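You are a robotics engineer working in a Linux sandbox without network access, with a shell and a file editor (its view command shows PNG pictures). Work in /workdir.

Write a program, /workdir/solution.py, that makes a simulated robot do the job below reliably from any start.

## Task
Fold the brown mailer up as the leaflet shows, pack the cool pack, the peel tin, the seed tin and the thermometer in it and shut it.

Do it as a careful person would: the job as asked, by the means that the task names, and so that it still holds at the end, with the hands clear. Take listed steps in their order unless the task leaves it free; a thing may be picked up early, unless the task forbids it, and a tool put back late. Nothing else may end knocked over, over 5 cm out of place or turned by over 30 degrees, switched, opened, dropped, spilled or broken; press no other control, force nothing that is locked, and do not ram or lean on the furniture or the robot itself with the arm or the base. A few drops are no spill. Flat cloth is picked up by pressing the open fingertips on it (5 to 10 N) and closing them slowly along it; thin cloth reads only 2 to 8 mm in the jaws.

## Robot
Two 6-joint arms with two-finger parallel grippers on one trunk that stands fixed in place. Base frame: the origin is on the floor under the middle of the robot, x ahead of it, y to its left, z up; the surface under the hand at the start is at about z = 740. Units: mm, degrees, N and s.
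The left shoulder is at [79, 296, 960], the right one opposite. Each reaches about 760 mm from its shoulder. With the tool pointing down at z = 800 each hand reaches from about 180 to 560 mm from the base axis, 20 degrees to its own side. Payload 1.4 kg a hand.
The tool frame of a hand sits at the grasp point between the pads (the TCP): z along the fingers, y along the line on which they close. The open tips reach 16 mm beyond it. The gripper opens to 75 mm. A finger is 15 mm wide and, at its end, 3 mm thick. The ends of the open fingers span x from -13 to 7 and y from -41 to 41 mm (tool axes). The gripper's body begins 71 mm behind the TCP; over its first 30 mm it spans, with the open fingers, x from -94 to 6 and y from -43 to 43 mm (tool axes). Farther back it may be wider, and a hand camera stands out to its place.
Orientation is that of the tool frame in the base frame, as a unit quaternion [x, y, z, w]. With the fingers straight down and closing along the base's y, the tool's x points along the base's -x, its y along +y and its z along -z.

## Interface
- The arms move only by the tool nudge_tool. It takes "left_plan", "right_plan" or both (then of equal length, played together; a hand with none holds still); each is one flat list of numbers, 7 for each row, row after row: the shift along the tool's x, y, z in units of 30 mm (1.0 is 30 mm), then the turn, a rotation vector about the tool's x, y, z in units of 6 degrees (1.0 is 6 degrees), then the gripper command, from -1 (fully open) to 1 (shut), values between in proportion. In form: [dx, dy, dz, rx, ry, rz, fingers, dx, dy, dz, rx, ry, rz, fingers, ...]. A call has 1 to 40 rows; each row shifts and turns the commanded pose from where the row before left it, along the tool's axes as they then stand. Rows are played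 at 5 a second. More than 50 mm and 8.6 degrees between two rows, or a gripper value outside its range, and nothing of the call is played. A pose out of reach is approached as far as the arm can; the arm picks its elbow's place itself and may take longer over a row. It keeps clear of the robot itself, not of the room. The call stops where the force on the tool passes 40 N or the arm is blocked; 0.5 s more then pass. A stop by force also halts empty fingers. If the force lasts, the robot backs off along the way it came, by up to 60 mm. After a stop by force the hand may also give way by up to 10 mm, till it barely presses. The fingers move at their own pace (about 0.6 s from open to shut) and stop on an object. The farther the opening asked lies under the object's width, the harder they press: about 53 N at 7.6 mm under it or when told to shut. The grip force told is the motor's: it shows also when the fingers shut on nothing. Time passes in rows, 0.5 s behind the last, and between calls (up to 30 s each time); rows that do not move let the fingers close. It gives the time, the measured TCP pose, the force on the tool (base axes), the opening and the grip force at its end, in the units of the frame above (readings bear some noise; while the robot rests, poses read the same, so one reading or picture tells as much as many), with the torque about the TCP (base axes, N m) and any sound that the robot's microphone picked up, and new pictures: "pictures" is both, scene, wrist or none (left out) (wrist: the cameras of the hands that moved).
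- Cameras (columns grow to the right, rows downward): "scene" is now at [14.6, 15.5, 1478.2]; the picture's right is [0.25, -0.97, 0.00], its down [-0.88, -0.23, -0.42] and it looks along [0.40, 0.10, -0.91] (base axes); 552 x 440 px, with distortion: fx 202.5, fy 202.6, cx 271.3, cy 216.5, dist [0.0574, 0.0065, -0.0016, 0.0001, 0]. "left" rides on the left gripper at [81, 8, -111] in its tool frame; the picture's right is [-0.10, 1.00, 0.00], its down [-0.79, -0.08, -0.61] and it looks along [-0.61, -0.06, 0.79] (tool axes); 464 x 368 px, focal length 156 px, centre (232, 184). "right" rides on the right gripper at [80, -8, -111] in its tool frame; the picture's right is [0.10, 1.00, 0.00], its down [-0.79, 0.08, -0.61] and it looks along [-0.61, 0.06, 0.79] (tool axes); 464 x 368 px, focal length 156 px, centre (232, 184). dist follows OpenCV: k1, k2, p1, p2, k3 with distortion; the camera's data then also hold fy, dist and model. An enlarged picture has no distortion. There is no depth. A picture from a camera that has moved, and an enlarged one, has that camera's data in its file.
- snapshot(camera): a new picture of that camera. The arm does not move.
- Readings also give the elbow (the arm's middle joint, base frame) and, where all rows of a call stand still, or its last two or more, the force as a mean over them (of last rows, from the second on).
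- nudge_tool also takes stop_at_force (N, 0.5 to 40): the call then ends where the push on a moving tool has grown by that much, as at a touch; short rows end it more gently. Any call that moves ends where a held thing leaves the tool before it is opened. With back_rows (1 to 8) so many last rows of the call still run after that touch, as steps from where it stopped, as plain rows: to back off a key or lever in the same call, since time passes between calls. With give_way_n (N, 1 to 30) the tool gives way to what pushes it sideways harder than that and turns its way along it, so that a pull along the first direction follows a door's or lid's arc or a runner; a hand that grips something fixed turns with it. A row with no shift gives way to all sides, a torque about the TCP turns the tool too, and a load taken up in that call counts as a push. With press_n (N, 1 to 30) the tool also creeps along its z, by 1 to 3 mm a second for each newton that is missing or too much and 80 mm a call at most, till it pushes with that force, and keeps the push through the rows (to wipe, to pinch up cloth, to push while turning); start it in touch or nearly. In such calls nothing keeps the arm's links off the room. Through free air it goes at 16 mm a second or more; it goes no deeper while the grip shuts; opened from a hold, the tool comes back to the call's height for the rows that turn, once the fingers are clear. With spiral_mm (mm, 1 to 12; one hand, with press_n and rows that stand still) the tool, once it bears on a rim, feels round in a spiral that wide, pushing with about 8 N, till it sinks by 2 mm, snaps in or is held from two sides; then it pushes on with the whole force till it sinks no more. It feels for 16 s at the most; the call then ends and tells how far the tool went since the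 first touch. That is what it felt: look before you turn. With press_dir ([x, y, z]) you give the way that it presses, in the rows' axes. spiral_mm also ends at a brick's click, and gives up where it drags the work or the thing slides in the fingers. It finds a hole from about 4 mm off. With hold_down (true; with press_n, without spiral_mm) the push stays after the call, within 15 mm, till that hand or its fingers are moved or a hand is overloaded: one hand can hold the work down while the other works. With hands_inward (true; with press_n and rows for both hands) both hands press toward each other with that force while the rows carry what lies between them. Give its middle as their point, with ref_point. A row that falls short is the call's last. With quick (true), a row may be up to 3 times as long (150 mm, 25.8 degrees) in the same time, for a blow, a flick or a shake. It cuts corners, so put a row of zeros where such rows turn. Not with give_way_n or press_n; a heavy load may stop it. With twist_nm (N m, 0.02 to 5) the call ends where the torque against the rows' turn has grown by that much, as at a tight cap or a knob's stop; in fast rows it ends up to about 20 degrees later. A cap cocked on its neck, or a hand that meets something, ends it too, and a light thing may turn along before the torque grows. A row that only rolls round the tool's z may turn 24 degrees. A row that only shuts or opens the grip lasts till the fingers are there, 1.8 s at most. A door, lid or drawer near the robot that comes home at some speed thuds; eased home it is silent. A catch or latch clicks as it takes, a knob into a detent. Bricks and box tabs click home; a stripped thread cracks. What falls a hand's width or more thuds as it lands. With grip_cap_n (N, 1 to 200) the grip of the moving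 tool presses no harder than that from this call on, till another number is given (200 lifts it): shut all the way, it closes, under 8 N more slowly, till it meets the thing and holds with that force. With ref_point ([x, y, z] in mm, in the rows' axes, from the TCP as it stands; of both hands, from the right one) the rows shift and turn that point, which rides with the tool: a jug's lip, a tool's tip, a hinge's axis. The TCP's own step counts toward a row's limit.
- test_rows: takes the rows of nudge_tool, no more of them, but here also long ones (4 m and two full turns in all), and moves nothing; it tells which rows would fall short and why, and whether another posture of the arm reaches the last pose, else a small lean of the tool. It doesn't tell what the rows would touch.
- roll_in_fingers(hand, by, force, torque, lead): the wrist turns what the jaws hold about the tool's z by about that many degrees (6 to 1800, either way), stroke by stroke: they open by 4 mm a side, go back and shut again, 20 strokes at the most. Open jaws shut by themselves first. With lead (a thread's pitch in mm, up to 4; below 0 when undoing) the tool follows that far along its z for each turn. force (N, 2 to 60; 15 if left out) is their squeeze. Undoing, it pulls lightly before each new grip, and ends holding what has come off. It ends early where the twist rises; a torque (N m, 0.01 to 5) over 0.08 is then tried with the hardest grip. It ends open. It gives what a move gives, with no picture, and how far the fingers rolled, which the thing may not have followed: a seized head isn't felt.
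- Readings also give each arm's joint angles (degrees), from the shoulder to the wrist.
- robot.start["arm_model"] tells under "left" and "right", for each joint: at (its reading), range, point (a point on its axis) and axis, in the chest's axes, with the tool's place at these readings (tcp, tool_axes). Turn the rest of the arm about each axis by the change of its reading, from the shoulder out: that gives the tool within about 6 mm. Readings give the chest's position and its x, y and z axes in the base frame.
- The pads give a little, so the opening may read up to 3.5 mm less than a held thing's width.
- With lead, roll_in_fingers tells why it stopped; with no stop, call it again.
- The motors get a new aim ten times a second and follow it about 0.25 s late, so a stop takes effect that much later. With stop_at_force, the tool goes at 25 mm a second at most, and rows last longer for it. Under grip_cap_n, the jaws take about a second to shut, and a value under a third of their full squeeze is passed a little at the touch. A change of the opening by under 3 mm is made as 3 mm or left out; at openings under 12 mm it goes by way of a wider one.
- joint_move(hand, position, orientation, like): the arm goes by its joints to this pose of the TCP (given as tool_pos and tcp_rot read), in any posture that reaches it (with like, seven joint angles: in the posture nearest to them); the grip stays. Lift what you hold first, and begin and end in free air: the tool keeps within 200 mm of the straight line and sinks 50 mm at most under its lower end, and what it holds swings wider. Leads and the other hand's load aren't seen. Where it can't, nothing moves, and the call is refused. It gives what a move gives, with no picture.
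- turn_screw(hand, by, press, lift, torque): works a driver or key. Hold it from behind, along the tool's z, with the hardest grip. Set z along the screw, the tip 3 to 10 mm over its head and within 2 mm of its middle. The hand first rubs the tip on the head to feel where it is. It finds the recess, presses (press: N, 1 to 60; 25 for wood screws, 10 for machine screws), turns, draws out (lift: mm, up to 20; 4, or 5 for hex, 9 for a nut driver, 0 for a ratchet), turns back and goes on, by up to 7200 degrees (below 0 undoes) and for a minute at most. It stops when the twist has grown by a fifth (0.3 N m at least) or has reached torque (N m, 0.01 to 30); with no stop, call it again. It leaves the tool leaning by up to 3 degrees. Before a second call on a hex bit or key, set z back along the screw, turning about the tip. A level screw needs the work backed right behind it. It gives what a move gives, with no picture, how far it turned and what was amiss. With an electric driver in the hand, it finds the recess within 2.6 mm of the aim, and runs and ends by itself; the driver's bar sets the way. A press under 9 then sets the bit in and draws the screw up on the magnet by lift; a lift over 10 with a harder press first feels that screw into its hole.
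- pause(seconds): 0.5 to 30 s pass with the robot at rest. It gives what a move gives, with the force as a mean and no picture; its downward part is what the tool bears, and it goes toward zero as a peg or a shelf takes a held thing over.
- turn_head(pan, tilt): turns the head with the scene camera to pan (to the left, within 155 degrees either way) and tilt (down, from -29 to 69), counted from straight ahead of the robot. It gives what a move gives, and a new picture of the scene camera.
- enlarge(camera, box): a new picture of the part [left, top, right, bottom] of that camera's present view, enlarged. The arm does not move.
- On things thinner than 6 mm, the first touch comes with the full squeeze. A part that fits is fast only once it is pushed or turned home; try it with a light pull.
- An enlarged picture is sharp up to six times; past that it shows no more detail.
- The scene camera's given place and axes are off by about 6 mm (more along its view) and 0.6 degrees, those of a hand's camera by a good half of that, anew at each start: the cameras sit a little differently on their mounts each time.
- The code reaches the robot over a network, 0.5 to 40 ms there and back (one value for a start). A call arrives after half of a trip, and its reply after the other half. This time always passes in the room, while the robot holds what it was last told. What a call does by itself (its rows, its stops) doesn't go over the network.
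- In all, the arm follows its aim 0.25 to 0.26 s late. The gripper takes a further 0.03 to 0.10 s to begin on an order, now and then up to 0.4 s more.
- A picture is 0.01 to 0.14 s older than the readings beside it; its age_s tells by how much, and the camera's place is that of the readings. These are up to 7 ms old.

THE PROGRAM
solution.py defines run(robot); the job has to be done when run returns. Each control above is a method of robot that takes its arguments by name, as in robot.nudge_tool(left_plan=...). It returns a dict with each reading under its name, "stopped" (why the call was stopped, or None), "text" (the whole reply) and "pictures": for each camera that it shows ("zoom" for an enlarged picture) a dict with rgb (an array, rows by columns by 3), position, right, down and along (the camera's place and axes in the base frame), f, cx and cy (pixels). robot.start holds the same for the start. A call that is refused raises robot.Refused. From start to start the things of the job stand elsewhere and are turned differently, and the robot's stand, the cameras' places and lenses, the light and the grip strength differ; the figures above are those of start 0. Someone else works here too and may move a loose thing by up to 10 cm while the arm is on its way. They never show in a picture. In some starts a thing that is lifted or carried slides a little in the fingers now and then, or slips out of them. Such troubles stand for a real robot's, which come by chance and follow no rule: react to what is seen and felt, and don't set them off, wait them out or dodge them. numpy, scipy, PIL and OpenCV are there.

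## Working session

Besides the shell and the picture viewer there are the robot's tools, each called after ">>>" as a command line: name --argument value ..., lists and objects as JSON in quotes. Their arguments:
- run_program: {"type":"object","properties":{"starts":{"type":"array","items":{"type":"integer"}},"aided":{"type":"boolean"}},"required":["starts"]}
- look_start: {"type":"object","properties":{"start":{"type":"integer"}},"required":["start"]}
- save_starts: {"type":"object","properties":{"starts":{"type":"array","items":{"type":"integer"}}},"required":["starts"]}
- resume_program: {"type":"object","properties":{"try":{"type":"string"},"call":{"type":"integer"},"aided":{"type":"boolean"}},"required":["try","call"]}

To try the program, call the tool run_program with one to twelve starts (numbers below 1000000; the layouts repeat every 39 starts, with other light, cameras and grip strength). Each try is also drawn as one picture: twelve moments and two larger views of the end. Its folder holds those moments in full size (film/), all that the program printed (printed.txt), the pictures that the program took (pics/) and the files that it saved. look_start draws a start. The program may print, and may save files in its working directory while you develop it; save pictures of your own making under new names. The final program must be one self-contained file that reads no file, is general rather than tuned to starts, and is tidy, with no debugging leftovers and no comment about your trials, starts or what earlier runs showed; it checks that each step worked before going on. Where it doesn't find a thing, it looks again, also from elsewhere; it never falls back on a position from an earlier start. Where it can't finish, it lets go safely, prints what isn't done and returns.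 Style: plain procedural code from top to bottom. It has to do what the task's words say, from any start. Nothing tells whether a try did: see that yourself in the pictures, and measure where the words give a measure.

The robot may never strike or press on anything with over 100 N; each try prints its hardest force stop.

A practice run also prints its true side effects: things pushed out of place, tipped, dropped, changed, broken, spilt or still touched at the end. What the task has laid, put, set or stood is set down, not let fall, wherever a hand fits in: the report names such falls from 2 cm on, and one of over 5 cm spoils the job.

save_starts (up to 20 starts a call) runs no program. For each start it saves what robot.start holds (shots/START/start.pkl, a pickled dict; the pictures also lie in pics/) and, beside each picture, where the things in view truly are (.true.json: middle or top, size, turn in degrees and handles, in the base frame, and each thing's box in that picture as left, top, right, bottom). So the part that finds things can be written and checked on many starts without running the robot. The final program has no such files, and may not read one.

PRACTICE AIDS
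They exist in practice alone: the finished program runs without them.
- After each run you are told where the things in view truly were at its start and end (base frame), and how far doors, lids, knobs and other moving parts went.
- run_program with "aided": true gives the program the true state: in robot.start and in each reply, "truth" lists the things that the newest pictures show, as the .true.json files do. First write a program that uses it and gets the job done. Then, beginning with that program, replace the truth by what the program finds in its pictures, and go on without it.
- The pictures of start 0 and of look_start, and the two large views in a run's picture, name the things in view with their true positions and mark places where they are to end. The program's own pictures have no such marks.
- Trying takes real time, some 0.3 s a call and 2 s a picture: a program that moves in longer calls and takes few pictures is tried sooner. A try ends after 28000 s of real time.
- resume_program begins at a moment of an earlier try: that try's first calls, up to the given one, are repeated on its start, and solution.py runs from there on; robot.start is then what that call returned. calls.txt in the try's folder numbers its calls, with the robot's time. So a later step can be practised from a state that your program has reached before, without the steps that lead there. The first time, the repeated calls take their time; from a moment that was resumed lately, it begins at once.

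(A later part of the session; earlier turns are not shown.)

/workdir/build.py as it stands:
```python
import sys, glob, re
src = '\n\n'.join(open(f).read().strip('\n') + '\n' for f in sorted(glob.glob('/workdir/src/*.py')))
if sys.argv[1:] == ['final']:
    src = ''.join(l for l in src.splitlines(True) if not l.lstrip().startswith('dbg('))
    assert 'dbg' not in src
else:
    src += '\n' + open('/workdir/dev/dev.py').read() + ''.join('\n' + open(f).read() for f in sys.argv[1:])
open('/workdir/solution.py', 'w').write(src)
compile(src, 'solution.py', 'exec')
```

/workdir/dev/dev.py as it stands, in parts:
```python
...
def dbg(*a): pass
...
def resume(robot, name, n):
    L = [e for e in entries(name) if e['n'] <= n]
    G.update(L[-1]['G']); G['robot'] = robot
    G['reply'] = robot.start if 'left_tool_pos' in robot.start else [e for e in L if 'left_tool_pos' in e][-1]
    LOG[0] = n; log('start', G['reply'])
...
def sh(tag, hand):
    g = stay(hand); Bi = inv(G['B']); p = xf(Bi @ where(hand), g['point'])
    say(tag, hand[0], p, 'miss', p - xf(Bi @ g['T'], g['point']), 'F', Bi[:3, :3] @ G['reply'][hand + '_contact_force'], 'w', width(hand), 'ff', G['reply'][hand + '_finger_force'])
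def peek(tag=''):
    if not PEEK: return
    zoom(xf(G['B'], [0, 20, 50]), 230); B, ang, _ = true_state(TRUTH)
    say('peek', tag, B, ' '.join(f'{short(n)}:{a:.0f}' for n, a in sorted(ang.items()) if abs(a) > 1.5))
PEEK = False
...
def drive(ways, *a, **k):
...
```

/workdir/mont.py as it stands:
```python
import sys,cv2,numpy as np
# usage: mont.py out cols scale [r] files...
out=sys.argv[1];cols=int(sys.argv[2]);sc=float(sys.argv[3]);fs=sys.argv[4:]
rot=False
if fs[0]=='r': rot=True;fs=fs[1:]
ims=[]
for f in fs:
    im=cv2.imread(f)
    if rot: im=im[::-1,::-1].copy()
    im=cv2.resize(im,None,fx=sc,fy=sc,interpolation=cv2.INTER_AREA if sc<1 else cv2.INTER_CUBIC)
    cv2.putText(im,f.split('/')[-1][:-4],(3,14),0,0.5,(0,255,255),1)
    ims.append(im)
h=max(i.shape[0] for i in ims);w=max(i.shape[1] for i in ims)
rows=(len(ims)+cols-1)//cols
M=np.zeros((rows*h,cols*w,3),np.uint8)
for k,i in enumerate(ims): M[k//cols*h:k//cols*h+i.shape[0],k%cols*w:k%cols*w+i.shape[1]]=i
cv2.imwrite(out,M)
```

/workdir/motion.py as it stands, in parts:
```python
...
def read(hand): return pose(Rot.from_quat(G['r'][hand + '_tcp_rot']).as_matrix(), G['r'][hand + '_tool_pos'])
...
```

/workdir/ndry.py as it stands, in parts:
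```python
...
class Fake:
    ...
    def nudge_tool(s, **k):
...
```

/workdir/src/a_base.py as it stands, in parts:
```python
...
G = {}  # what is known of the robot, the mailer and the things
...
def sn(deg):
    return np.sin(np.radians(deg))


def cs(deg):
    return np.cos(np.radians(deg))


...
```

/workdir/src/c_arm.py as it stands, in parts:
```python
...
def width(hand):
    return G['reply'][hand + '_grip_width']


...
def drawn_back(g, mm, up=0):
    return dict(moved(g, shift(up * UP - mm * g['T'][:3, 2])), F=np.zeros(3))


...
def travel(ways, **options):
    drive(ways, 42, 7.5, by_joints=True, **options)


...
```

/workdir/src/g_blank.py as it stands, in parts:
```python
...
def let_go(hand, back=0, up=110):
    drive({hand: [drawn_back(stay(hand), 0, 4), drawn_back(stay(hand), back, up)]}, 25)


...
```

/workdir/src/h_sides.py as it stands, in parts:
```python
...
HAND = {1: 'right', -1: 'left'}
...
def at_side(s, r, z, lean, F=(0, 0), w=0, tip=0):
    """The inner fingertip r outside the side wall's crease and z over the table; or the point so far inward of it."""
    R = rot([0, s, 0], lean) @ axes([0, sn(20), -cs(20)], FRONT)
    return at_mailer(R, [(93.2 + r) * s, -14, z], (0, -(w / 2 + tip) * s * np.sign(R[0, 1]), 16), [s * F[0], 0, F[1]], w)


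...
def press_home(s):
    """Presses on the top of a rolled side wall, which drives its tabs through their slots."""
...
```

```bash
cd /workdir; for d in runs/079_start* runs/091_start*; do echo $d; grep -E "^[0-9]+ (shut|seat|press|heard|AGAIN folding the (left|right) side)" $d/say.txt | awk '/shut|seat|press|heard|AGAIN/' | sed 's/  */ /g' | cut -c1-120 | head -24; done | grep -v "^[0-9]* heard.*thud" | head -150
```

```text
runs/079_start0
runs/079_start14
runs/079_start22
runs/079_start5
runs/091_start1
runs/091_start10
runs/091_start11
321 shut r [ 85.9 -12.5 30.5] miss [ 0.9 1.5 -2.5] F [-5.7 7.5 -5.6] w 10.0 ff 4.8
322 seat r [ 86.7 -14.9 18.1] miss [ 1.7 -0.9 -5.9] F [-0.8 -0.6 5.6] w 9.7 ff 3.2
326 press r [ 84.1 -17.1 59.7] miss [-4.1 -3.1 -2.3] F [ 0.3 -3. 24.7] w 0.0 ff 37.1
331 AGAIN folding the right side wall
342 shut r [ 86.9 -15.6 30.2] miss [ 1.9 -1.6 -2.8] F [-4.9 5.8 -4.4] w 9.7 ff 1.9
343 seat r [ 87.4 -18. 17.4] miss [ 2.4 -4. -6.6] F [-0.7 -0.1 5. ] w 9.7 ff 2.1
348 press r [ 72.4 -18. 56. ] miss [-15.8 -4. -3.5] F [-2.4 -2.2 19.6] w 0.0 ff 36.5
353 AGAIN folding the right side wall
361 shut r [ 86.8 -15.2 30.3] miss [ 1.8 -1.2 -2.7] F [-5.3 5.5 -4.5] w 9.2 ff 4.8
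362 seat r [ 87.5 -16.5 19.3] miss [ 2.5 -2.5 -4.7] F [-0.6 -0.8 9.3] w 9.5 ff 6.1
367 press r [ 75.3 -17.6 57.1] miss [-12.9 -3.6 -3.2] F [-0.9 -2. 19.7] w 0.0 ff 41.6
372 AGAIN folding the right side wall
380 shut r [ 86.8 -15.5 31.1] miss [ 1.8 -1.5 -1.9] F [-3.8 6.1 -5.1] w 9.3 ff 3.4
381 seat r [ 87.4 -16.4 19.2] miss [ 2.4 -2.4 -4.8] F [-0.2 -0. 8.1] w 9.5 ff 4.4
385 press r [ 79.2 -17.1 58. ] miss [-9. -3.1 -4. ] F [-1.3 -3.6 20.2] w 0.0 ff 41.3
runs/091_start12
297 shut r [ 86. -13.2 31.8] miss [ 1. 0.8 -1.2] F [-1.5 3.2 -8.4] w 9.4 ff 5.9
298 heard click, click
298 seat r [ 86.6 -14.1 24.1] miss [ 1.6 -0.1 0.1] F [ 2.8 -2.3 12.1] w 9.8 ff 7.6
302 press r [ 90.5 -18.6 59.3] miss [ 2.3 -4.6 -2.7] F [ 1.1 0.8 22.9] w 0.0 ff 38.7
336 shut l [-82.7 -13.2 32. ] miss [ 2.3 0.8 -1. ] F [ 4.3 4.8 -6.1] w 15.2 ff 33.3
337 seat l [-84.2 -15.5 26.7] miss [ 0.8 -1.5 2.7] F [-3.4 -5.6 26.4] w 14.8 ff 30.9
341 press l [-90. -18.6 60.2] miss [-1.8 -4.6 -1.8] F [-2. -0.9 26.4] w 0.0 ff 39.1
346 AGAIN folding the left side wall
355 shut l [-86.2 -15.3 31.2] miss [-1.2 -1.3 -1.8] F [ 4.8 6.2 -7.8] w 10.1 ff 7.0
356 heard click, click
357 seat l [-87.4 -15.8 20.4] miss [-2.4 -1.8 -3.6] F [0.7 1. 7.2] w 9.4 ff 4.6
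361 press l [-90.8 -17. 60.3] miss [-2.6 -3. -1.7] F [-1.5 -2.4 23.7] w 0.0 ff 43.4
runs/091_start13
271 shut r [ 85.8 -13.9 31. ] miss [ 0.8 0.1 -2. ] F [-0.4 2.4 -9.2] w 9.0 ff 4.4
272 seat r [ 86.4 -15. 21.1] miss [ 1.4 -1. -2.9] F [ 1.6 -0.8 10.7] w 9.4 ff 5.4
278 press r [ 71.7 -16.1 57.3] miss [-16.5 -2.1 -1.3] F [-3.6 -3.7 22. ] w 0.0 ff 45.6
285 AGAIN folding the right side wall
293 shut r [ 85.8 -13.7 33.3] miss [0.8 0.3 0.3] F [-1.5 4. 0.2] w 10.9 ff 0.0
294 seat r [ 86.7 -17.1 18.2] miss [ 1.7 -3.1 -5.8] F [ 0.7 -1.6 3.3] w 10.1 ff 0.2
298 press r [ 85.4 -16.3 59.9] miss [-2.8 -2.3 -2.1] F [-0.1 -3.6 24.6] w 0.0 ff 45.1
303 AGAIN folding the right side wall
311 shut r [ 85.9 -15.1 33.2] miss [ 0.9 -1.1 0.2] F [-2. 3. -4.5] w 9.0 ff 6.4
312 seat r [ 87. -15.1 22.6] miss [ 2. -1.1 -1.4] F [-0.5 -0.8 12. ] w 9.4 ff 7.8
316 press r [ 80.4 -16.5 59.9] miss [-7.8 -2.5 -2.1] F [-2.8 -1.7 21.6] w 0.0 ff 39.9
321 AGAIN folding the right side wall
329 shut r [ 85.3 -15.1 32.9] miss [ 0.3 -1.1 -0.1] F [-4.5 4.5 -2.9] w 12.9 ff 0.8
330 seat r [ 86.2 -15.6 21.8] miss [ 1.2 -1.6 -2.2] F [ 1.7 -0.8 13.3] w 9.4 ff 7.1
334 press r [ 81.6 -16.3 60.5] miss [-6.6 -2.3 -1.5] F [-1.1 -2.6 21.6] w 0.0 ff 45.0
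runs/091_start2
runs/091_start3
285 shut r [ 86.7 -12.7 32.5] miss [ 1.7 1.3 -0.5] F [-0.9 0.2 -6.3] w 9.2 ff 4.3
286 seat r [ 86.9 -14. 20.4] miss [ 1.9 0. -3.6] F [ 0.6 -2.8 7.8] w 9.4 ff 5.9
290 heard click, click
290 press r [ 89.8 -17.9 60.4] miss [ 1.6 -3.9 -1.6] F [ 2. -3.9 24.5] w 0.0 ff 41.8
324 shut l [-86. -13.8 33. ] miss [-1. 0.2 -0. ] F [ 3.2 4.6 -4. ] w 9.4 ff 1.6
325 heard click, click
325 seat l [-87. -15.5 20.4] miss [-2. -1.5 -3.6] F [-0.3 -2.6 4.6] w 9.7 ff 2.1
329 press l [-92.2 -19.2 59.8] miss [-4. -5.2 -2.2] F [-0.5 -2.3 23. ] w 0.0 ff 37.2
runs/091_start4
314 shut r [ 85.6 -12.5 33.6] miss [0.6 1.5 0.6] F [ 2.4 -2.4 -7.4] w 9.0 ff 11.4
315 seat r [ 86.6 -14.1 21.6] miss [ 1.6 -0.1 -2.4] F [ 2.5 -3.8 11.8] w 9.2 ff 9.4
319 heard click, click
319 press r [ 90.5 -17.8 59.5] miss [ 2.3 -3.8 -2.5] F [-0.2 -0.4 22.7] w 0.0 ff 41.4
367 shut l [-85.3 -13.7 33.4] miss [-0.3 0.3 0.4] F [ 0.9 -0.6 -2.4] w 12.8 ff 2.2
368 heard click, click
368 seat l [-86.7 -19.1 18.6] miss [-1.7 -5.1 -5.4] F [1.1 1.8 3.9] w 9.6 ff 1.9
372 press l [-87.5 -18.6 58.8] miss [ 0.7 -4.6 -3.2] F [-2.7 -3.9 24.1] w 0.0 ff 39.0
runs/091_start6
runs/091_start7
298 shut r [ 85.3 -13.5 34. ] miss [0.3 0.5 1. ] F [ 3.6 -2.6 -4.9] w 9.3 ff 3.8
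299 heard click, click
299 seat r [ 85.9 -13.9 21.5] miss [ 0.9 0.1 -2.5] F [-0.1 0.8 10.3] w 9.6 ff 4.4
303 press r [ 89.1 -18.6 58.8] miss [ 0.9 -4.6 -3.2] F [ 0.6 -0.7 23.1] w 0.0 ff 42.8
336 shut l [-82.9 -13.9 33. ] miss [2.1 0.1 0. ] F [ 4.4 5.3 -3.8] w 12.2 ff 21.7
337 seat l [-85. -15.8 26.6] miss [ 0. -1.8 2.6] F [-2.5 -6.7 27.3] w 12.2 ff 20.0
341 press l [-90.3 -18.5 59.5] miss [-2.1 -4.5 -2.5] F [-1.5 -1.6 24.6] w 0.0 ff 42.0
346 AGAIN folding the left side wall
355 shut l [-86.1 -13.9 31.8] miss [-1.1 0.1 -1.2] F [ 3.4 3.3 -8. ] w 9.3 ff 5.0
356 heard click, click
356 seat l [-86.2 -15.3 22.5] miss [-1.2 -1.3 -1.5] F [-0.4 -0.8 12. ] w 9.6 ff 6.8
360 press l [-90.9 -18.7 59.6] miss [-2.7 -4.7 -2.4] F [-0.2 -1. 24.6] w 0.0 ff 42.8
runs/091_start8
316 shut r [ 86. -12.5 32.4] miss [ 1. 1.5 -0.6] F [-2.8 3.2 -5.5] w 9.2 ff 5.1
317 seat r [ 85.7 -14.4 21.6] miss [ 0.7 -0.4 -2.4] F [ 2.9 -1.5 9.4] w 9.5 ff 6.8
321 heard click, click
321 press r [ 91.2 -18.6 60. ] miss [ 3. -4.6 -2. ] F [-0.4 -1.3 24.5] w 0.0 ff 42.0
354 shut l [-85.3 -12.7 32.4] miss [-0.3 1.3 -0.6] F [ 4.4 7. -4.5] w 10.9 ff 10.6
355 heard click, click
356 seat l [-86.5 -13.9 19.2] miss [-1.5 0.1 -4.8] F [-1.4 -1.8 0.4] w 9.5 ff 2.8
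360 press l [-91.3 -17.5 59.5] miss [-3.1 -3.5 -2.5] F [-0.8 -2.8 26.4] w 0.0 ff 39.0
runs/091_start9
266 shut r [ 85.7 -12.6 32.2] miss [ 0.7 1.4 -0.8] F [-2.7 2.7 -8.4] w 9.2 ff 7.6
267 heard click, click
267 seat r [ 86.5 -13.1 23. ] miss [ 1.5 0.9 -1. ] F [ 0.3 -1.2 12.7] w 9.6 ff 10.2
271 press r [ 89.3 -18. 59.5] miss [ 1.1 -4. -2.5] F [ 0.2 -1.7 23.7] w 0.0 ff 45.4
305 shut l [-85.9 -14.5 33.1] miss [-0.9 -0.5 0.1] F [-2.5 -3.5 -0.4] w 9.9 ff 4.2
306 heard click, click
307 seat l [-87.2 -16.3 19.6] miss [-2.2 -2.3 -4.4] F [-2.2 -3. 3.6] w 9.6 ff 2.9
311 press l [-90.9 -18.3 58.5] miss [-2.7 -4.3 -3.5] F [-0.4 -1.3 24.3] w 0.0 ff 45.3grep: runs/079_start0/say.txt: No such file or directory
grep: runs/079_start14/say.txt: No such file or directory
grep: runs/079_start22/say.txt: No such file or directory
grep: runs/079_start5/say.txt: No such file or directory
```

```bash
cd /workdir; ls runs/095_start13/*.png | tail -14; python3 mont.py tmp/m.png 3 0.8 runs/095_start13/L276_zoom.png runs/095_start13/L278_zoom.png runs/095_start13/L281_zoom.png runs/095_start13/L283_zoom.png runs/095_start13/L288_zoom.png
```

```text
runs/095_start13/L250_zoom.png
runs/095_start13/L251_zoom.png
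runs/095_start13/L261_zoom.png
runs/095_start13/L265_zoom.png
runs/095_start13/L267_zoom.png
runs/095_start13/L269_zoom.png
runs/095_start13/L271_zoom.png
runs/095_start13/L274_zoom.png
runs/095_start13/L276_zoom.png
runs/095_start13/L278_zoom.png
runs/095_start13/L281_zoom.png
runs/095_start13/L283_zoom.png
runs/095_start13/L288_zoom.png
runs/095_start13/film.png
```

View /workdir/tmp/m.png

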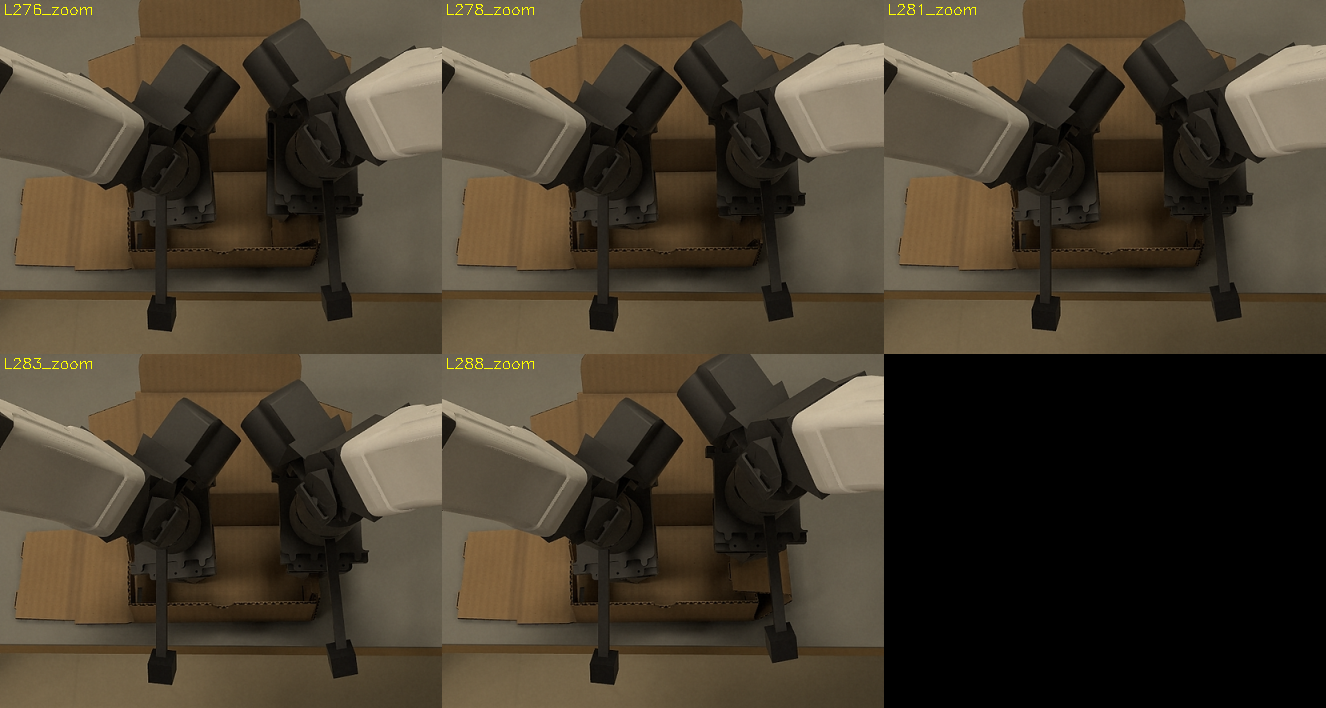

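```bash
cd /workdir; sed -n 268,275p runs/095_start13/calls.txt; cat > tmp/r3.py <<'E'
def roll_side(s):
    hand = HAND[s]

    def backing(outer, lean, w):
        return at_side(s, 46 * cs(outer) + 1.4 * sn(outer), 46 * sn(outer), lean, (-outer / 30, 0), w, -w)

    def rolling(angle, d, lean, force):
        return at_side(s, d * cs(angle), 61.5 + d * sn(angle), lean, (0, -force), (1 - d * cs(angle)) / cs(lean))

    travel({hand: drawn_back(backing(35, 58, 70), 40)})
    drive({hand: [backing(*a) for a in ((35, 58, 70), (55, 58, 70), (72, 55, 66), (89, 50, 60))]}, 12)
    drive({hand: [rolling(*a) for a in ((153, 43, 44, 2), (170, 40, 32, 4), (195, 41, 18, 4), (222, 44, 4, 3))]}, 6, 4)
    drive({hand: [rolling(*a) for a in ((232, 41, 0, 0), (240, 36, 0, 0))]}, 4, 4, 1)
    dbg(sh('240', hand), peek('240'))
    drive({hand: at_side(s, -8.2, 36, 0, w=WW)}, 1.5, settle=5)
    dbg(sh('shut', hand), peek('shut'))
    for z, f in (30, 8), (27, 12), (24, 16), (21, 20):
        drive({hand: at_side(s, -8.2, z, 0, (0, -f), WW)}, 3, settle=1)
        dbg(sh('seat', hand), peek('seat'))
    drive({hand: at_side(s, -18, 27, 0, w=30)}, 10, settle=2)
    drive({hand: at_side(s, -18, 85, 0, w=30)})
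    peek('free')
WW = 8.8
def run(robot):
    global PEEK
    resume(robot, '095_start13', 271); PEEK = True
    roll_side(1)
    press_home(1)
E
python3 build.py tmp/r3.py
```

```text
268 544.8 s nudge_tool
269 544.8 s enlarge
270 547.8 s nudge_tool
271 547.8 s enlarge
272 548.6 s nudge_tool
273 551.2 s nudge_tool
274 551.2 s enlarge
275 554.9 s nudge_tool
```

>>> resume_program --try "095_start13" --call 271 --aided true

```text
start 13: the program ran to its end; ended at 572 s after 23 calls; force stops 0; side effects: post box is still touched; picture: runs/096_start13/film.png
truly, at the start (base frame, mm): brown mailer middle [472.0, -59.0, 741.0], turned -77.0 degrees; cool pack middle [552.0, 259.0, 749.0], turned -160.0 degrees; brown mailer inside top [476.0, -58.0, 743.0], turned -77.0 degrees; peel tin middle [692.0, 362.0, 749.0], turned -152.0 degrees; seed tin middle [466.0, -368.0, 749.0], turned 3.0 degrees; thermometer middle [380.0, -319.0, 748.0], turned 174.0 degrees; brown mailer right front ear middle [415.0, -189.0, 741.0], turned to -0.0 degrees (shut 90.0, open 0.0); brown mailer front wall middle [389.0, -77.0, 741.0], turned to 0.0 degrees (shut 90.0, open 0.0); brown mailer right outer wall middle [499.0, -178.0, 741.0], turned to -0.0 degrees (shut 90.0, open 0.0); brown mailer right wall top middle [506.0, -210.0, 741.0], turned to 0.0 degrees (shut 90.0, open 0.0); brown mailer right inner wall middle [513.0, -241.0, 741.0], turned to 0.0 degrees (shut 90.0, open 0.0); brown mailer left front ear middle [365.0, 35.0, 741.0], turned to -0.0 degrees (shut 90.0, open 0.0); brown mailer right back ear middle [579.0, -152.0, 741.0], turned to 0.0 degrees (shut 90.0, open 0.0); brown mailer back wall middle [556.0, -40.0, 741.0],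 turned to -0.0 degrees (shut 90.0, open 0.0); brown mailer left outer wall middle [445.0, 61.0, 741.0], turned to -0.0 degrees (shut 90.0, open 0.0); brown mailer left wall top middle [438.0, 92.0, 741.0], turned to 0.0 degrees (shut 90.0, open 0.0)
truly, at the end (base frame, mm): brown mailer middle [388.0, 7.0, 741.0], turned -89.0 degrees; cool pack middle [418.0, 410.0, 749.0], turned 177.0 degrees; brown mailer inside top [392.0, 7.0, 743.0], turned -89.0 degrees; peel tin middle [692.0, 362.0, 749.0], turned -152.0 degrees; seed tin middle [466.0, -368.0, 749.0], turned 3.0 degrees; thermometer middle [367.0, -411.0, 748.0], turned -179.0 degrees; brown mailer front wall middle [330.0, 6.0, 770.0], turned to 88.0 degrees (shut 90.0, open 0.0); brown mailer left front ear middle [353.0, 98.0, 770.0], turned to 85.7 degrees (shut 90.0, open 0.0); brown mailer right wall top middle [390.0, -83.0, 800.0], turned to 88.3 degrees (shut 90.0, open 0.0); brown mailer left back ear middle [419.0, 101.0, 770.0], turned to 83.1 degrees (shut 90.0, open 0.0); brown mailer back wall middle [446.0, 9.0, 771.0], turned to 87.8 degrees (shut 90.0, open 0.0); brown mailer left outer wall middle [385.0, 130.0, 742.0], turned to 0.5 degrees (shut 90.0, open 0.0); brown mailer right inner wall middle [390.0, -79.0, 771.0], turned to 91.0 degrees (shut 90.0, open 0.0); brown mailer right front ear middle [357.0, -84.0, 770.0], turned to 89.5 degrees (shut 90.0, open 0.0); brown mailer right outer wall middle [390.0, -86.0, 771.0], turned to 89.5 degrees (shut 90.0, open 0.0); brown mailer right lid wing middle [475.0, -94.0, 849.0], turned to -0.6 degrees (shut 90.0, open 0.0)
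truly, parts that move: brown mailer right front ear turns from 90 (shut) to 0 (open) degrees: -0 at the start, -0 to 90.9 on the way, 89.5 at the end; brown mailer front wall turns from 90 (shut) to 0 (open) degrees: 0 at the start, 0 to 92.4 on the way, 88 at the end; brown mailer right outer wall turns from 90 (shut) to 0 (open) degrees: -0 at the start, -0 to 90.5 on the way, 89.5 at the end; brown mailer right wall top turns from 90 (shut) to 0 (open) degrees: 0 at the start, 0 to 89.5 on the way, 88.3 at the end; brown mailer right inner wall turns from 90 (shut) to 0 (open) degrees: 0 at the start, 0 to 111.3 on the way, 91 at the end; brown mailer left front ear turns from 90 (shut) to 0 (open) degrees: -0 at the start, -0 to 85.7 on the way, 85.7 at the end; brown mailer right back ear turns from 90 (shut) to 0 (open) degrees: 0 at the start, 0 to 91.6 on the way, 90 at the end; brown mailer back wall turns from 90 (shut) to 0 (open) degrees: -0 at the start, -0 to 92.4 on the way, 87.8 at the end
275 240 r [ 76.2 -13.8  29.2] miss [ 1.   0.2 -1.2] F [ 0.8  2.  -3.5] w 17.6 ff 2.2
276 peek 240 [388.   8. -89.   0.] back:83 beL:83 beR:90 front:84 feL:86 feR:90 iR:88 oR:90 tR:79
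277 STOPPED stopped in row 6 (right hand): the held thing left the tool; the commanded pose 
278 shut r [ 86.2 -13.5  34.7] miss [ 1.2  0.5 -1.3] F [-0.2  0.1 -2.9] w 9.4 ff 6.5
279 peek shut [388.   7. -89.   0.] back:83 beL:83 beR:90 front:84 feL:86 feR:90 iR:111 oR:90 tR:69
280 seat r [ 86.6 -14.4  29.3] miss [ 1.6 -0.4 -0.7] F [ 1.3 -2.1 13.9] w 9.4 ff 8.3
281 peek seat [388.   7. -89.   0.] back:83 beL:83 beR:90 front:84 feL:86 feR:90 iR:104 oR:90 tR:76
282 seat r [ 87.3 -14.1  25. ] miss [ 2.3 -0.1 -2. ] F [ 0.2 -0.8 12.6] w 9.4 ff 8.7
283 peek seat [388.   7. -89.   0.] back:83 beL:83 beR:90 front:84 feL:86 feR:90 iR:102 oR:90 tR:78
284 heard click, click
284 seat r [ 87.3 -14.4  19.9] miss [ 2.3 -0.4 -4.1] F [-0.  -1.5 13.7] w 9.4 ff 9.2
285 peek seat [388.   7. -89.   0.] back:85 beL:83 beR:90 front:85 feL:86 feR:90 iR:100 oR:90 tR:80
286 seat r [ 88.1 -14.6  15.2] miss [ 3.1 -0.6 -5.8] F [-1.2 -0.4 13.2] w 9.4 ff 8.5
287 peek seat [388.   7. -89.   0.] back:88 beL:83 beR:90 front:88 feL:86 feR:90 iR:100 oR:90 tR:80
290 peek free [388.   7. -89.   0.] back:88 beL:83 beR:90 front:88 feL:86 feR:90 iR:101 oR:90 tR:78
292 press r [ 90.1 -17.3  60.1] miss [ 1.9 -3.3 -1.9] F [-0.6 -0.7 21.4] w 0.0 ff 40.7
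293 peek press [388.   7. -89.   0.] back:88 beL:83 beR:90 front:88 feL:86 feR:90 iR:91 oR:90 tR:90
```

```bash
cd /workdir; sed -i 's/^WW = 8.8/WW = 7.9/' tmp/r3.py; python3 build.py tmp/r3.py
```

```text
(no output)
```

>>> resume_program --try "095_start13" --call 271 --aided true

```text
start 13: the program ran to its end; ended at 571 s after 22 calls; force stops 0; side effects: post box is still touched; picture: runs/097_start13/film.png
truly, at the start (base frame, mm): brown mailer middle [472.0, -59.0, 741.0], turned -77.0 degrees; cool pack middle [552.0, 259.0, 749.0], turned -160.0 degrees; brown mailer inside top [476.0, -58.0, 743.0], turned -77.0 degrees; peel tin middle [692.0, 362.0, 749.0], turned -152.0 degrees; seed tin middle [466.0, -368.0, 749.0], turned 3.0 degrees; thermometer middle [380.0, -319.0, 748.0], turned 174.0 degrees; brown mailer right front ear middle [415.0, -189.0, 741.0], turned to -0.0 degrees (shut 90.0, open 0.0); brown mailer front wall middle [389.0, -77.0, 741.0], turned to 0.0 degrees (shut 90.0, open 0.0); brown mailer right outer wall middle [499.0, -178.0, 741.0], turned to -0.0 degrees (shut 90.0, open 0.0); brown mailer right wall top middle [506.0, -210.0, 741.0], turned to 0.0 degrees (shut 90.0, open 0.0); brown mailer right inner wall middle [513.0, -241.0, 741.0], turned to 0.0 degrees (shut 90.0, open 0.0); brown mailer left front ear middle [365.0, 35.0, 741.0], turned to -0.0 degrees (shut 90.0, open 0.0); brown mailer right back ear middle [579.0, -152.0, 741.0], turned to 0.0 degrees (shut 90.0, open 0.0); brown mailer back wall middle [556.0, -40.0, 741.0], turned to -0.0 degrees (shut 90.0, open 0.0); brown mailer left outer wall middle [445.0, 61.0, 741.0], turned to -0.0 degrees (shut 90.0, open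 0.0); brown mailer left wall top middle [438.0, 92.0, 741.0], turned to 0.0 degrees (shut 90.0, open 0.0)
truly, at the end (base frame, mm): brown mailer middle [388.0, 7.0, 741.0], turned -89.0 degrees; cool pack middle [418.0, 410.0, 749.0], turned 177.0 degrees; brown mailer inside top [392.0, 7.0, 743.0], turned -89.0 degrees; peel tin middle [692.0, 362.0, 749.0], turned -152.0 degrees; seed tin middle [466.0, -368.0, 749.0], turned 3.0 degrees; thermometer middle [367.0, -411.0, 748.0], turned -179.0 degrees; brown mailer front wall middle [328.0, 6.0, 770.0], turned to 84.2 degrees (shut 90.0, open 0.0); brown mailer left front ear middle [351.0, 98.0, 772.0], turned to 85.7 degrees (shut 90.0, open 0.0); brown mailer right inner wall middle [390.0, -96.0, 805.0], turned to 65.0 degrees (shut 90.0, open 0.0); brown mailer left back ear middle [421.0, 101.0, 772.0], turned to 83.1 degrees (shut 90.0, open 0.0); brown mailer back wall middle [448.0, 8.0, 770.0], turned to 83.4 degrees (shut 90.0, open 0.0); brown mailer right wall top middle [391.0, -122.0, 790.0], turned to 39.5 degrees (shut 90.0, open 0.0); brown mailer left outer wall middle [385.0, 130.0, 742.0], turned to 0.8 degrees (shut 90.0, open 0.0); brown mailer right front ear middle [355.0, -86.0, 772.0], turned to 84.4 degrees (shut 90.0, open 0.0); brown mailer right outer wall middle [390.0, -104.0, 764.0], turned to 51.5 degrees (shut 90.0, open 0.0); brown mailer right back ear middle [425.0, -86.0, 772.0], turned to 81.6 degrees (shut 90.0, open 0.0)
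truly, parts that move: brown mailer right front ear turns from 90 (shut) to 0 (open) degrees: -0 at the start, -0 to 93.1 on the way, 84.4 at the end; brown mailer front wall turns from 90 (shut) to 0 (open) degrees: 0 at the start, 0 to 84.8 on the way, 84.2 at the end; brown mailer right outer wall turns from 90 (shut) to 0 (open) degrees: -0 at the start, -0 to 90.5 on the way, 51.5 at the end; brown mailer right wall top turns from 90 (shut) to 0 (open) degrees: 0 at the start, 0 to 74.2 on the way, 39.5 at the end; brown mailer right inner wall turns from 90 (shut) to 0 (open) degrees: 0 at the start, 0 to 111.6 on the way, 65 at the end; brown mailer left front ear turns from 90 (shut) to 0 (open) degrees: -0 at the start, -0 to 85.7 on the way, 85.7 at the end; brown mailer right back ear turns from 90 (shut) to 0 (open) degrees: 0 at the start, 0 to 101.6 on the way, 81.6 at the end; brown mailer back wall turns from 90 (shut) to 0 (open) degrees: -0 at the start, -0 to 83.4 on the way, 83.4 at the end
275 240 r [ 76.4 -13.6  29.3] miss [ 1.2  0.4 -1. ] F [-3.1  5.5 -0.8] w 19.1 ff 1.5
276 peek 240 [388.   8. -89.   0.] back:82 beL:83 beR:89 front:84 feL:86 feR:89 iR:91 oR:89 tR:74
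277 shut r [ 86.4 -13.   32.9] miss [ 1.4  1.  -3.1] F [-3.3  4.  -6. ] w 8.6 ff 42.9
278 peek shut [388.   8. -89.   1.] back:83 beL:83 beR:90 front:84 feL:86 feR:90 iR:111 oR:90 tR:69
279 seat r [ 87.  -14.6  28.2] miss [ 2.  -0.6 -1.8] F [ 2.  -4.9 10.2] w 8.6 ff 42.7
280 peek seat [388.   7. -89.   0.] back:83 beL:83 beR:90 front:84 feL:86 feR:90 iR:112 oR:90 tR:68
281 seat r [ 87.9 -15.   27. ] miss [ 2.9 -1.  -0. ] F [ 0.2 -1.5 22.3] w 8.6 ff 43.4
282 peek seat [388.   7. -89.   0.] back:83 beL:83 beR:90 front:84 feL:86 feR:90 iR:112 oR:90 tR:68
283 seat r [ 89.8 -17.4  23.6] miss [ 4.8 -3.4 -0.4] F [ 0.4 -2.8 27.1] w 8.6 ff 42.9
284 peek seat [388.   7. -89.   0.] back:83 beL:83 beR:90 front:84 feL:86 feR:90 iR:112 oR:90 tR:68
285 seat r [ 90.4 -19.   20.7] miss [ 5.4 -5.  -0.3] F [ 3.6 -6.2 35.5] w 8.6 ff 43.6
286 peek seat [388.   7. -89.   0.] back:83 beL:83 beR:90 front:84 feL:86 feR:90 iR:111 oR:90 tR:69
289 peek free [388.   7. -89.   0.] back:82 beL:83 beR:82 front:84 feL:86 feR:85 iR:65 oR:52 tR:40
291 press r [ 82.2 -15.5  59.8] miss [-6.  -1.5 -2.2] F [-0.8 -3.  23.8] w 0.0 ff 43.2
292 peek press [388.   7. -89.   0.] back:83 beL:83 beR:102 front:84 feL:86 feR:93 iR:79 oR:59 tR:39
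```

```bash
cd /workdir; python3 - <<'E'
f='tmp/r3.py'; s=open(f).read()
s=s.replace("WW = 7.9","WW = 9.6").replace("for z, f in (30, 8), (27, 12), (24, 16), (21, 20):","for z, f, lean in (30, 8, 0), (27, 12, -2), (24, 16, -4), (21, 20, -6):").replace("at_side(s, -8.2, z, 0, (0, -f), WW)","at_side(s, -8.2, z, lean, (0, -f), WW)")
open(f,'w').write(s)
E
python3 build.py tmp/r3.py
```

```text
(no output)
```

>>> resume_program --try "095_start13" --call 271 --aided true

```text
start 13: the program crashed; ended at 564 s after 13 calls; force stops 0; side effects: post box is still touched; post box right side is still touched; post box right inner is still touched; picture: runs/098_start13/film.png
truly, at the start (base frame, mm): brown mailer middle [472.0, -59.0, 741.0], turned -77.0 degrees; cool pack middle [552.0, 259.0, 749.0], turned -160.0 degrees; brown mailer inside top [476.0, -58.0, 743.0], turned -77.0 degrees; peel tin middle [692.0, 362.0, 749.0], turned -152.0 degrees; seed tin middle [466.0, -368.0, 749.0], turned 3.0 degrees; thermometer middle [380.0, -319.0, 748.0], turned 174.0 degrees; brown mailer right front ear middle [415.0, -189.0, 741.0], turned to -0.0 degrees (shut 90.0, open 0.0); brown mailer front wall middle [389.0, -77.0, 741.0], turned to 0.0 degrees (shut 90.0, open 0.0); brown mailer right outer wall middle [499.0, -178.0, 741.0], turned to -0.0 degrees (shut 90.0, open 0.0); brown mailer right wall top middle [506.0, -210.0, 741.0], turned to 0.0 degrees (shut 90.0, open 0.0); brown mailer right inner wall middle [513.0, -241.0, 741.0], turned to 0.0 degrees (shut 90.0, open 0.0); brown mailer left front ear middle [365.0, 35.0, 741.0], turned to -0.0 degrees (shut 90.0, open 0.0); brown mailer right back ear middle [579.0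, -152.0, 741.0], turned to 0.0 degrees (shut 90.0, open 0.0); brown mailer back wall middle [556.0, -40.0, 741.0], turned to -0.0 degrees (shut 90.0, open 0.0); brown mailer left outer wall middle [445.0, 61.0, 741.0], turned to -0.0 degrees (shut 90.0, open 0.0); brown mailer left wall top middle [438.0, 92.0, 741.0], turned to 0.0 degrees (shut 90.0, open 0.0)
truly, at the end (base frame, mm): brown mailer middle [388.0, 7.0, 741.0], turned -89.0 degrees; brown mailer inside top [392.0, 8.0, 743.0], turned -89.0 degrees; peel tin middle [692.0, 362.0, 749.0], turned -152.0 degrees; seed tin middle [466.0, -368.0, 749.0], turned 3.0 degrees; brown mailer right front ear middle [355.0, -83.0, 772.0], turned to 89.7 degrees (shut 90.0, open 0.0); brown mailer right inner wall middle [390.0, -79.0, 773.0], turned to 105.9 degrees (shut 90.0, open 0.0); brown mailer right outer wall middle [390.0, -86.0, 771.0], turned to 90.2 degrees (shut 90.0, open 0.0); brown mailer right wall top middle [390.0, -82.0, 800.0], turned to 74.3 degrees (shut 90.0, open 0.0); brown mailer front wall middle [328.0, 6.0, 770.0], turned to 84.0 degrees (shut 90.0, open 0.0); brown mailer right back ear middle [425.0, -82.0, 772.0], turned to 89.7 degrees (shut 90.0, open 0.0); brown mailer left front ear middle [351.0, 98.0, 772.0], turned to 85.7 degrees (shut 90.0, open 0.0); brown mailer left back ear middle [421.0, 101.0, 772.0], turned to 83.1 degrees (shut 90.0, open 0.0); brown mailer back wall middle [448.0, 9.0, 770.0], turned to 83.1 degrees (shut 90.0, open 0.0); brown mailer left outer wall middle [385.0, 130.0, 742.0], turned to 0.1 degrees (shut 90.0, open 0.0); brown mailer left wall top middle [384.0, 162.0, 742.0], turned to -0.2 degrees (shut 90.0, open 0.0); brown mailer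 right lid wing middle [484.0, -94.0, 846.0], turned to -0.6 degrees (shut 90.0, open 0.0)
truly, parts that move: brown mailer right front ear turns from 90 (shut) to 0 (open) degrees: -0 at the start, -0 to 90.6 on the way, 89.7 at the end; brown mailer front wall turns from 90 (shut) to 0 (open) degrees: 0 at the start, 0 to 84.8 on the way, 84 at the end; brown mailer right outer wall turns from 90 (shut) to 0 (open) degrees: -0 at the start, -0 to 90.5 on the way, 90.2 at the end; brown mailer right wall top turns from 90 (shut) to 0 (open) degrees: 0 at the start, 0 to 79.5 on the way, 74.3 at the end; brown mailer right inner wall turns from 90 (shut) to 0 (open) degrees: 0 at the start, 0 to 109.8 on the way, 105.9 at the end; brown mailer left front ear turns from 90 (shut) to 0 (open) degrees: -0 at the start, -0 to 85.7 on the way, 85.7 at the end; brown mailer right back ear turns from 90 (shut) to 0 (open) degrees: 0 at the start, 0 to 92.1 on the way, 89.7 at the end; brown mailer back wall turns from 90 (shut) to 0 (open) degrees: -0 at the start, -0 to 83.1 on the way, 83.1 at the end
275 240 r [ 76.2 -13.7  29.5] miss [ 1.   0.3 -0.9] F [-2.8  5.2 -0.8] w 19.1 ff 1.3
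276 peek 240 [388.   8. -89.   0.] back:83 beL:83 beR:89 front:84 feL:86 feR:89 iR:90 oR:89 tR:74
277 shut r [ 86.4 -13.9  35.1] miss [ 1.4  0.1 -0.9] F [-4.7  4.3 -4.1] w 9.8 ff 2.3
278 peek shut [388.   8. -89.   0.] back:83 beL:83 beR:90 front:84 feL:86 feR:90 iR:110 oR:90 tR:69
279 seat r [ 86.7 -15.9  25. ] miss [ 1.7 -1.9 -5. ] F [ 1.3 -3.6  3.3] w 9.8 ff 1.4
280 peek seat [388.   8. -89.   0.] back:83 beL:83 beR:90 front:84 feL:86 feR:90 iR:106 oR:90 tR:74
281 seat r [ 86.1 -17.6  21.8] miss [ 1.1 -3.6 -5.2] F [ 3.2 -2.2  5.4] w 10.1 ff 2.9
282 peek seat [388.   8. -89.   0.] back:83 beL:83 beR:90 front:84 feL:86 feR:90 iR:105 oR:90 tR:75
283 STOPPED stopped in row 2 (right hand): the held thing left the tool; the commanded pose 
Traceback (most recent call last):
  File "solution.py", line 1713, in run
    roll_side(1)
    ~~~~~~~~~^^^
  File "solution.py", line 1704, in roll_side
    drive({hand: at_side(s, -8.2, z, lean, (0, -f), WW)}, 3, settle=1)
    ~~~~~^^^^^^^^^^^^^^^^^^^^^^^^^^^^^^^^^^^^^^^^^^^^^^^^^^^^^^^^^^^^^
  File "solution.py", line 1675, in drive
    if not SPLIT[0] or k.get('by_joints'): return _drive(ways, *a, **k)
                                                  ~~~~~~^^^^^^^^^^^^^^^
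  File "solution.py", line 397, in drive
    return drive({**rest, **pressing}, mm, deg, settle, by_joints, **options)
  File "solution.py", line 1675, in drive
    if not SPLIT[0] or k.get('by_joints'): return _drive(ways, *a, **k)
                                                  ~~~~~~^^^^^^^^^^^^^^^
  File "solution.py", line 399, in drive
    raise Stopped(why or 'out of reach')
<run_path>.Stopped: out of reach
```

```bash
cd /workdir; cat > tmp/r4.py <<'E'
def run(robot):
    global PEEK
    resume(robot, '096_start13', 293); PEEK = True
    hand, s = 'right', 1
    drive({hand: [at_side(s, -18, 100, 0, w=30), at_side(s, -18, 33, 0, w=30)]})
    def t(tag, **k):
        print(tag, width(hand), G['reply'][hand + '_finger_force'])
    for w in 9.6, 9.2, 9.0, 8.8, 8.8, 8.7, 8.6, 8.5, 8.3, 8.1:
        drive({hand: at_side(s, -13, 33, 0, w=19)}, settle=2)
        drive({hand: at_side(s, -8.2, 36, 0, w=w)}, 1.5, settle=5); t(w)
    for cap, w in (12, 0), (12, 8), (8, 0), (15, 0), (10, 0):
        drive({hand: at_side(s, -13, 33, 0, w=19)}, settle=2)
        drive({hand: at_side(s, -8.2, 36, 0, w=9.6)}, 1.5, settle=3)
        drive({hand: at_side(s, -8.2, 36, 0, w=w)}, 1.5, settle=5, grip_cap_n=cap); t((cap, w))
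        drive({hand: at_side(s, -8.2, 36, 0, w=w)}, 1.5, settle=5); t((cap, w))
        drive({hand: at_side(s, -13, 33, 0, w=19)}, settle=2, grip_cap_n=200)
    for cap in 10, 12:
        drive({hand: at_side(s, -13, 33, 0, w=19)}, settle=2, grip_cap_n=cap)
        drive({hand: at_side(s, -8.2, 36, 0, w=0)}, 1.5, settle=5); t(('direct', cap))
        drive({hand: at_side(s, -8.2, 36, 0, w=0)}, 1.5, settle=5); t(('direct', cap))
E
python3 build.py tmp/r4.py
```

```text
(no output)
```

>>> resume_program --try "096_start13" --call 293 --aided false

```text
start 13: the program crashed; ended at 592 s after 13 calls; force stops 1, the hardest at 40 N; side effects: post box is still touched; picture: runs/099_start13/film.png
truly, at the start (base frame, mm): brown mailer middle [472.0, -59.0, 741.0], turned -77.0 degrees; cool pack middle [552.0, 259.0, 749.0], turned -160.0 degrees; brown mailer inside top [476.0, -58.0, 743.0], turned -77.0 degrees; peel tin middle [692.0, 362.0, 749.0], turned -152.0 degrees; seed tin middle [466.0, -368.0, 749.0], turned 3.0 degrees; thermometer middle [380.0, -319.0, 748.0], turned 174.0 degrees; brown mailer right front ear middle [415.0, -189.0, 741.0], turned to -0.0 degrees (shut 90.0, open 0.0); brown mailer front wall middle [389.0, -77.0, 741.0], turned to 0.0 degrees (shut 90.0, open 0.0); brown mailer right outer wall middle [499.0, -178.0, 741.0], turned to -0.0 degrees (shut 90.0, open 0.0); brown mailer right wall top middle [506.0, -210.0, 741.0], turned to 0.0 degrees (shut 90.0, open 0.0); brown mailer right inner wall middle [513.0, -241.0, 741.0], turned to 0.0 degrees (shut 90.0, open 0.0); brown mailer left front ear middle [365.0, 35.0, 741.0], turned to -0.0 degrees (shut 90.0, open 0.0); brown mailer right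 back ear middle [579.0, -152.0, 741.0], turned to 0.0 degrees (shut 90.0, open 0.0); brown mailer back wall middle [556.0, -40.0, 741.0], turned to -0.0 degrees (shut 90.0, open 0.0); brown mailer left outer wall middle [445.0, 61.0, 741.0], turned to -0.0 degrees (shut 90.0, open 0.0); brown mailer left wall top middle [438.0, 92.0, 741.0], turned to 0.0 degrees (shut 90.0, open 0.0)
truly, at the end (base frame, mm): brown mailer middle [389.0, 7.0, 741.0], turned -89.0 degrees; brown mailer inside top [393.0, 7.0, 743.0], turned -89.0 degrees; peel tin middle [692.0, 362.0, 749.0], turned -152.0 degrees; seed tin middle [466.0, -368.0, 749.0], turned 3.0 degrees; brown mailer right front ear middle [358.0, -84.0, 770.0], turned to 89.5 degrees (shut 90.0, open 0.0); brown mailer right wall top middle [391.0, -83.0, 800.0], turned to 85.6 degrees (shut 90.0, open 0.0); brown mailer right inner wall middle [391.0, -80.0, 772.0], turned to 93.7 degrees (shut 90.0, open 0.0); brown mailer right outer wall middle [391.0, -87.0, 771.0], turned to 89.5 degrees (shut 90.0, open 0.0); brown mailer front wall middle [332.0, 6.0, 770.0], turned to 88.1 degrees (shut 90.0, open 0.0); brown mailer right back ear middle [423.0, -83.0, 770.0], turned to 89.5 degrees (shut 90.0, open 0.0); brown mailer left front ear middle [355.0, 98.0, 770.0], turned to 85.6 degrees (shut 90.0, open 0.0); brown mailer back wall middle [446.0, 8.0, 771.0], turned to 88.1 degrees (shut 90.0, open 0.0); brown mailer left back ear middle [420.0, 100.0, 770.0], turned to 83.0 degrees (shut 90.0, open 0.0); brown mailer left outer wall middle [387.0, 129.0, 742.0], turned to 0.4 degrees (shut 90.0, open 0.0); brown mailer right lid wing middle [475.0, -95.0, 849.0], turned to -0.5 degrees (shut 90.0, open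 0.0); brown mailer left wall top middle [386.0, 162.0, 742.0], turned to -0.2 degrees (shut 90.0, open 0.0)
truly, parts that move: brown mailer right front ear turns from 90 (shut) to 0 (open) degrees: -0 at the start, -0 to 90.9 on the way, 89.5 at the end; brown mailer front wall turns from 90 (shut) to 0 (open) degrees: 0 at the start, 0 to 88.1 on the way, 88.1 at the end; brown mailer right outer wall turns from 90 (shut) to 0 (open) degrees: -0 at the start, -0 to 90.5 on the way, 89.5 at the end; brown mailer right wall top turns from 90 (shut) to 0 (open) degrees: 0 at the start, 0 to 91.1 on the way, 85.6 at the end; brown mailer right inner wall turns from 90 (shut) to 0 (open) degrees: 0 at the start, 0 to 111.3 on the way, 93.7 at the end; brown mailer left front ear turns from 90 (shut) to 0 (open) degrees: -0 at the start, -0 to 85.7 on the way, 85.6 at the end; brown mailer right back ear turns from 90 (shut) to 0 (open) degrees: 0 at the start, 0 to 91.6 on the way, 89.5 at the end; brown mailer back wall turns from 90 (shut) to 0 (open) degrees: -0 at the start, -0 to 88.1 on the way, 88.1 at the end
9.6 9.8 2.2
9.2 9.8 5.7
300 STOPPED stopped in row 6 (right hand): the held thing left the tool; the commanded pose 
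9.0 8.6 59.0
8.8 9.4 6.0
8.8 9.4 8.7
306 STOPPED stopped in row 1 (left hand): the force on the tool passed its limit at 40 N (th
Traceback (most recent call last):
  File "solution.py", line 1695, in run
    drive({hand: at_side(s, -13, 33, 0, w=19)}, settle=2)
    ~~~~~^^^^^^^^^^^^^^^^^^^^^^^^^^^^^^^^^^^^^^^^^^^^^^^^
  File "solution.py", line 1675, in drive
    if not SPLIT[0] or k.get('by_joints'): return _drive(ways, *a, **k)
                                                  ~~~~~~^^^^^^^^^^^^^^^
  File "solution.py", line 399, in drive
    raise Stopped(why or 'out of reach')
<run_path>.Stopped: stopped in row 1 (left hand): the force on the tool passed its limit at 40 N (the readings are from after the stop); the commanded pose is now the measured one
```

```bash
cd /workdir; cat > tmp/r4.py <<'E'
def run(robot):
    global PEEK
    resume(robot, '096_start13', 293); PEEK = True
    hand, s = 'right', 1
    let_go('left')
    drive({hand: [at_side(s, -18, 100, 0, w=30), at_side(s, -18, 33, 0, w=30), at_side(s, -13, 33, 0, w=19)]})
    def g(ws, n=6, **k):
        rows = [[0] * 6 + [1 - w / 37.5] for w in list(ws) + [ws[-1]] * n]
        r = robot.nudge_tool(right_plan=np.ravel(rows).tolist(), **k)
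        return '%s: %.1f %.1f%s' % (ws, r['right_grip_width'], r['right_finger_force'], ' STOP' if r['stopped'] else '')
    for w in 9.6, 9.2, 8.8, 8.4, 8.0, 7.6, 7.0, 6.0:
        out = []
        for k in range(3):
            g([19], 2); out.append(g([w]))
        print(out)
    for ws in [15.6, 12.2, 8.8], [17, 15, 13, 11, 8.8], [16, 13, 10, 8.8], [15.4, 11.8, 8.2]:
        out = []
        for k in range(3):
            g([19], 2); out.append(g(ws))
        print(out)
    for w in 9.0, 8.4, 7.8:
        g([19], 2); print(g([9.6]), g([w]), g([w]))
    for cap, w in (12, 0), (12, 7), (8, 0), (15, 0), (10, 0):
        g([19], 2, grip_cap_n=200); print(cap, g([9.6]), g([w], grip_cap_n=cap), g([w]))
    for cap in 10, 12, 14:
        g([19], 2, grip_cap_n=cap); print('direct', cap, g([0], 3), g([0], 3), g([0]))
E
python3 build.py tmp/r4.py
```

```text
(no output)
```

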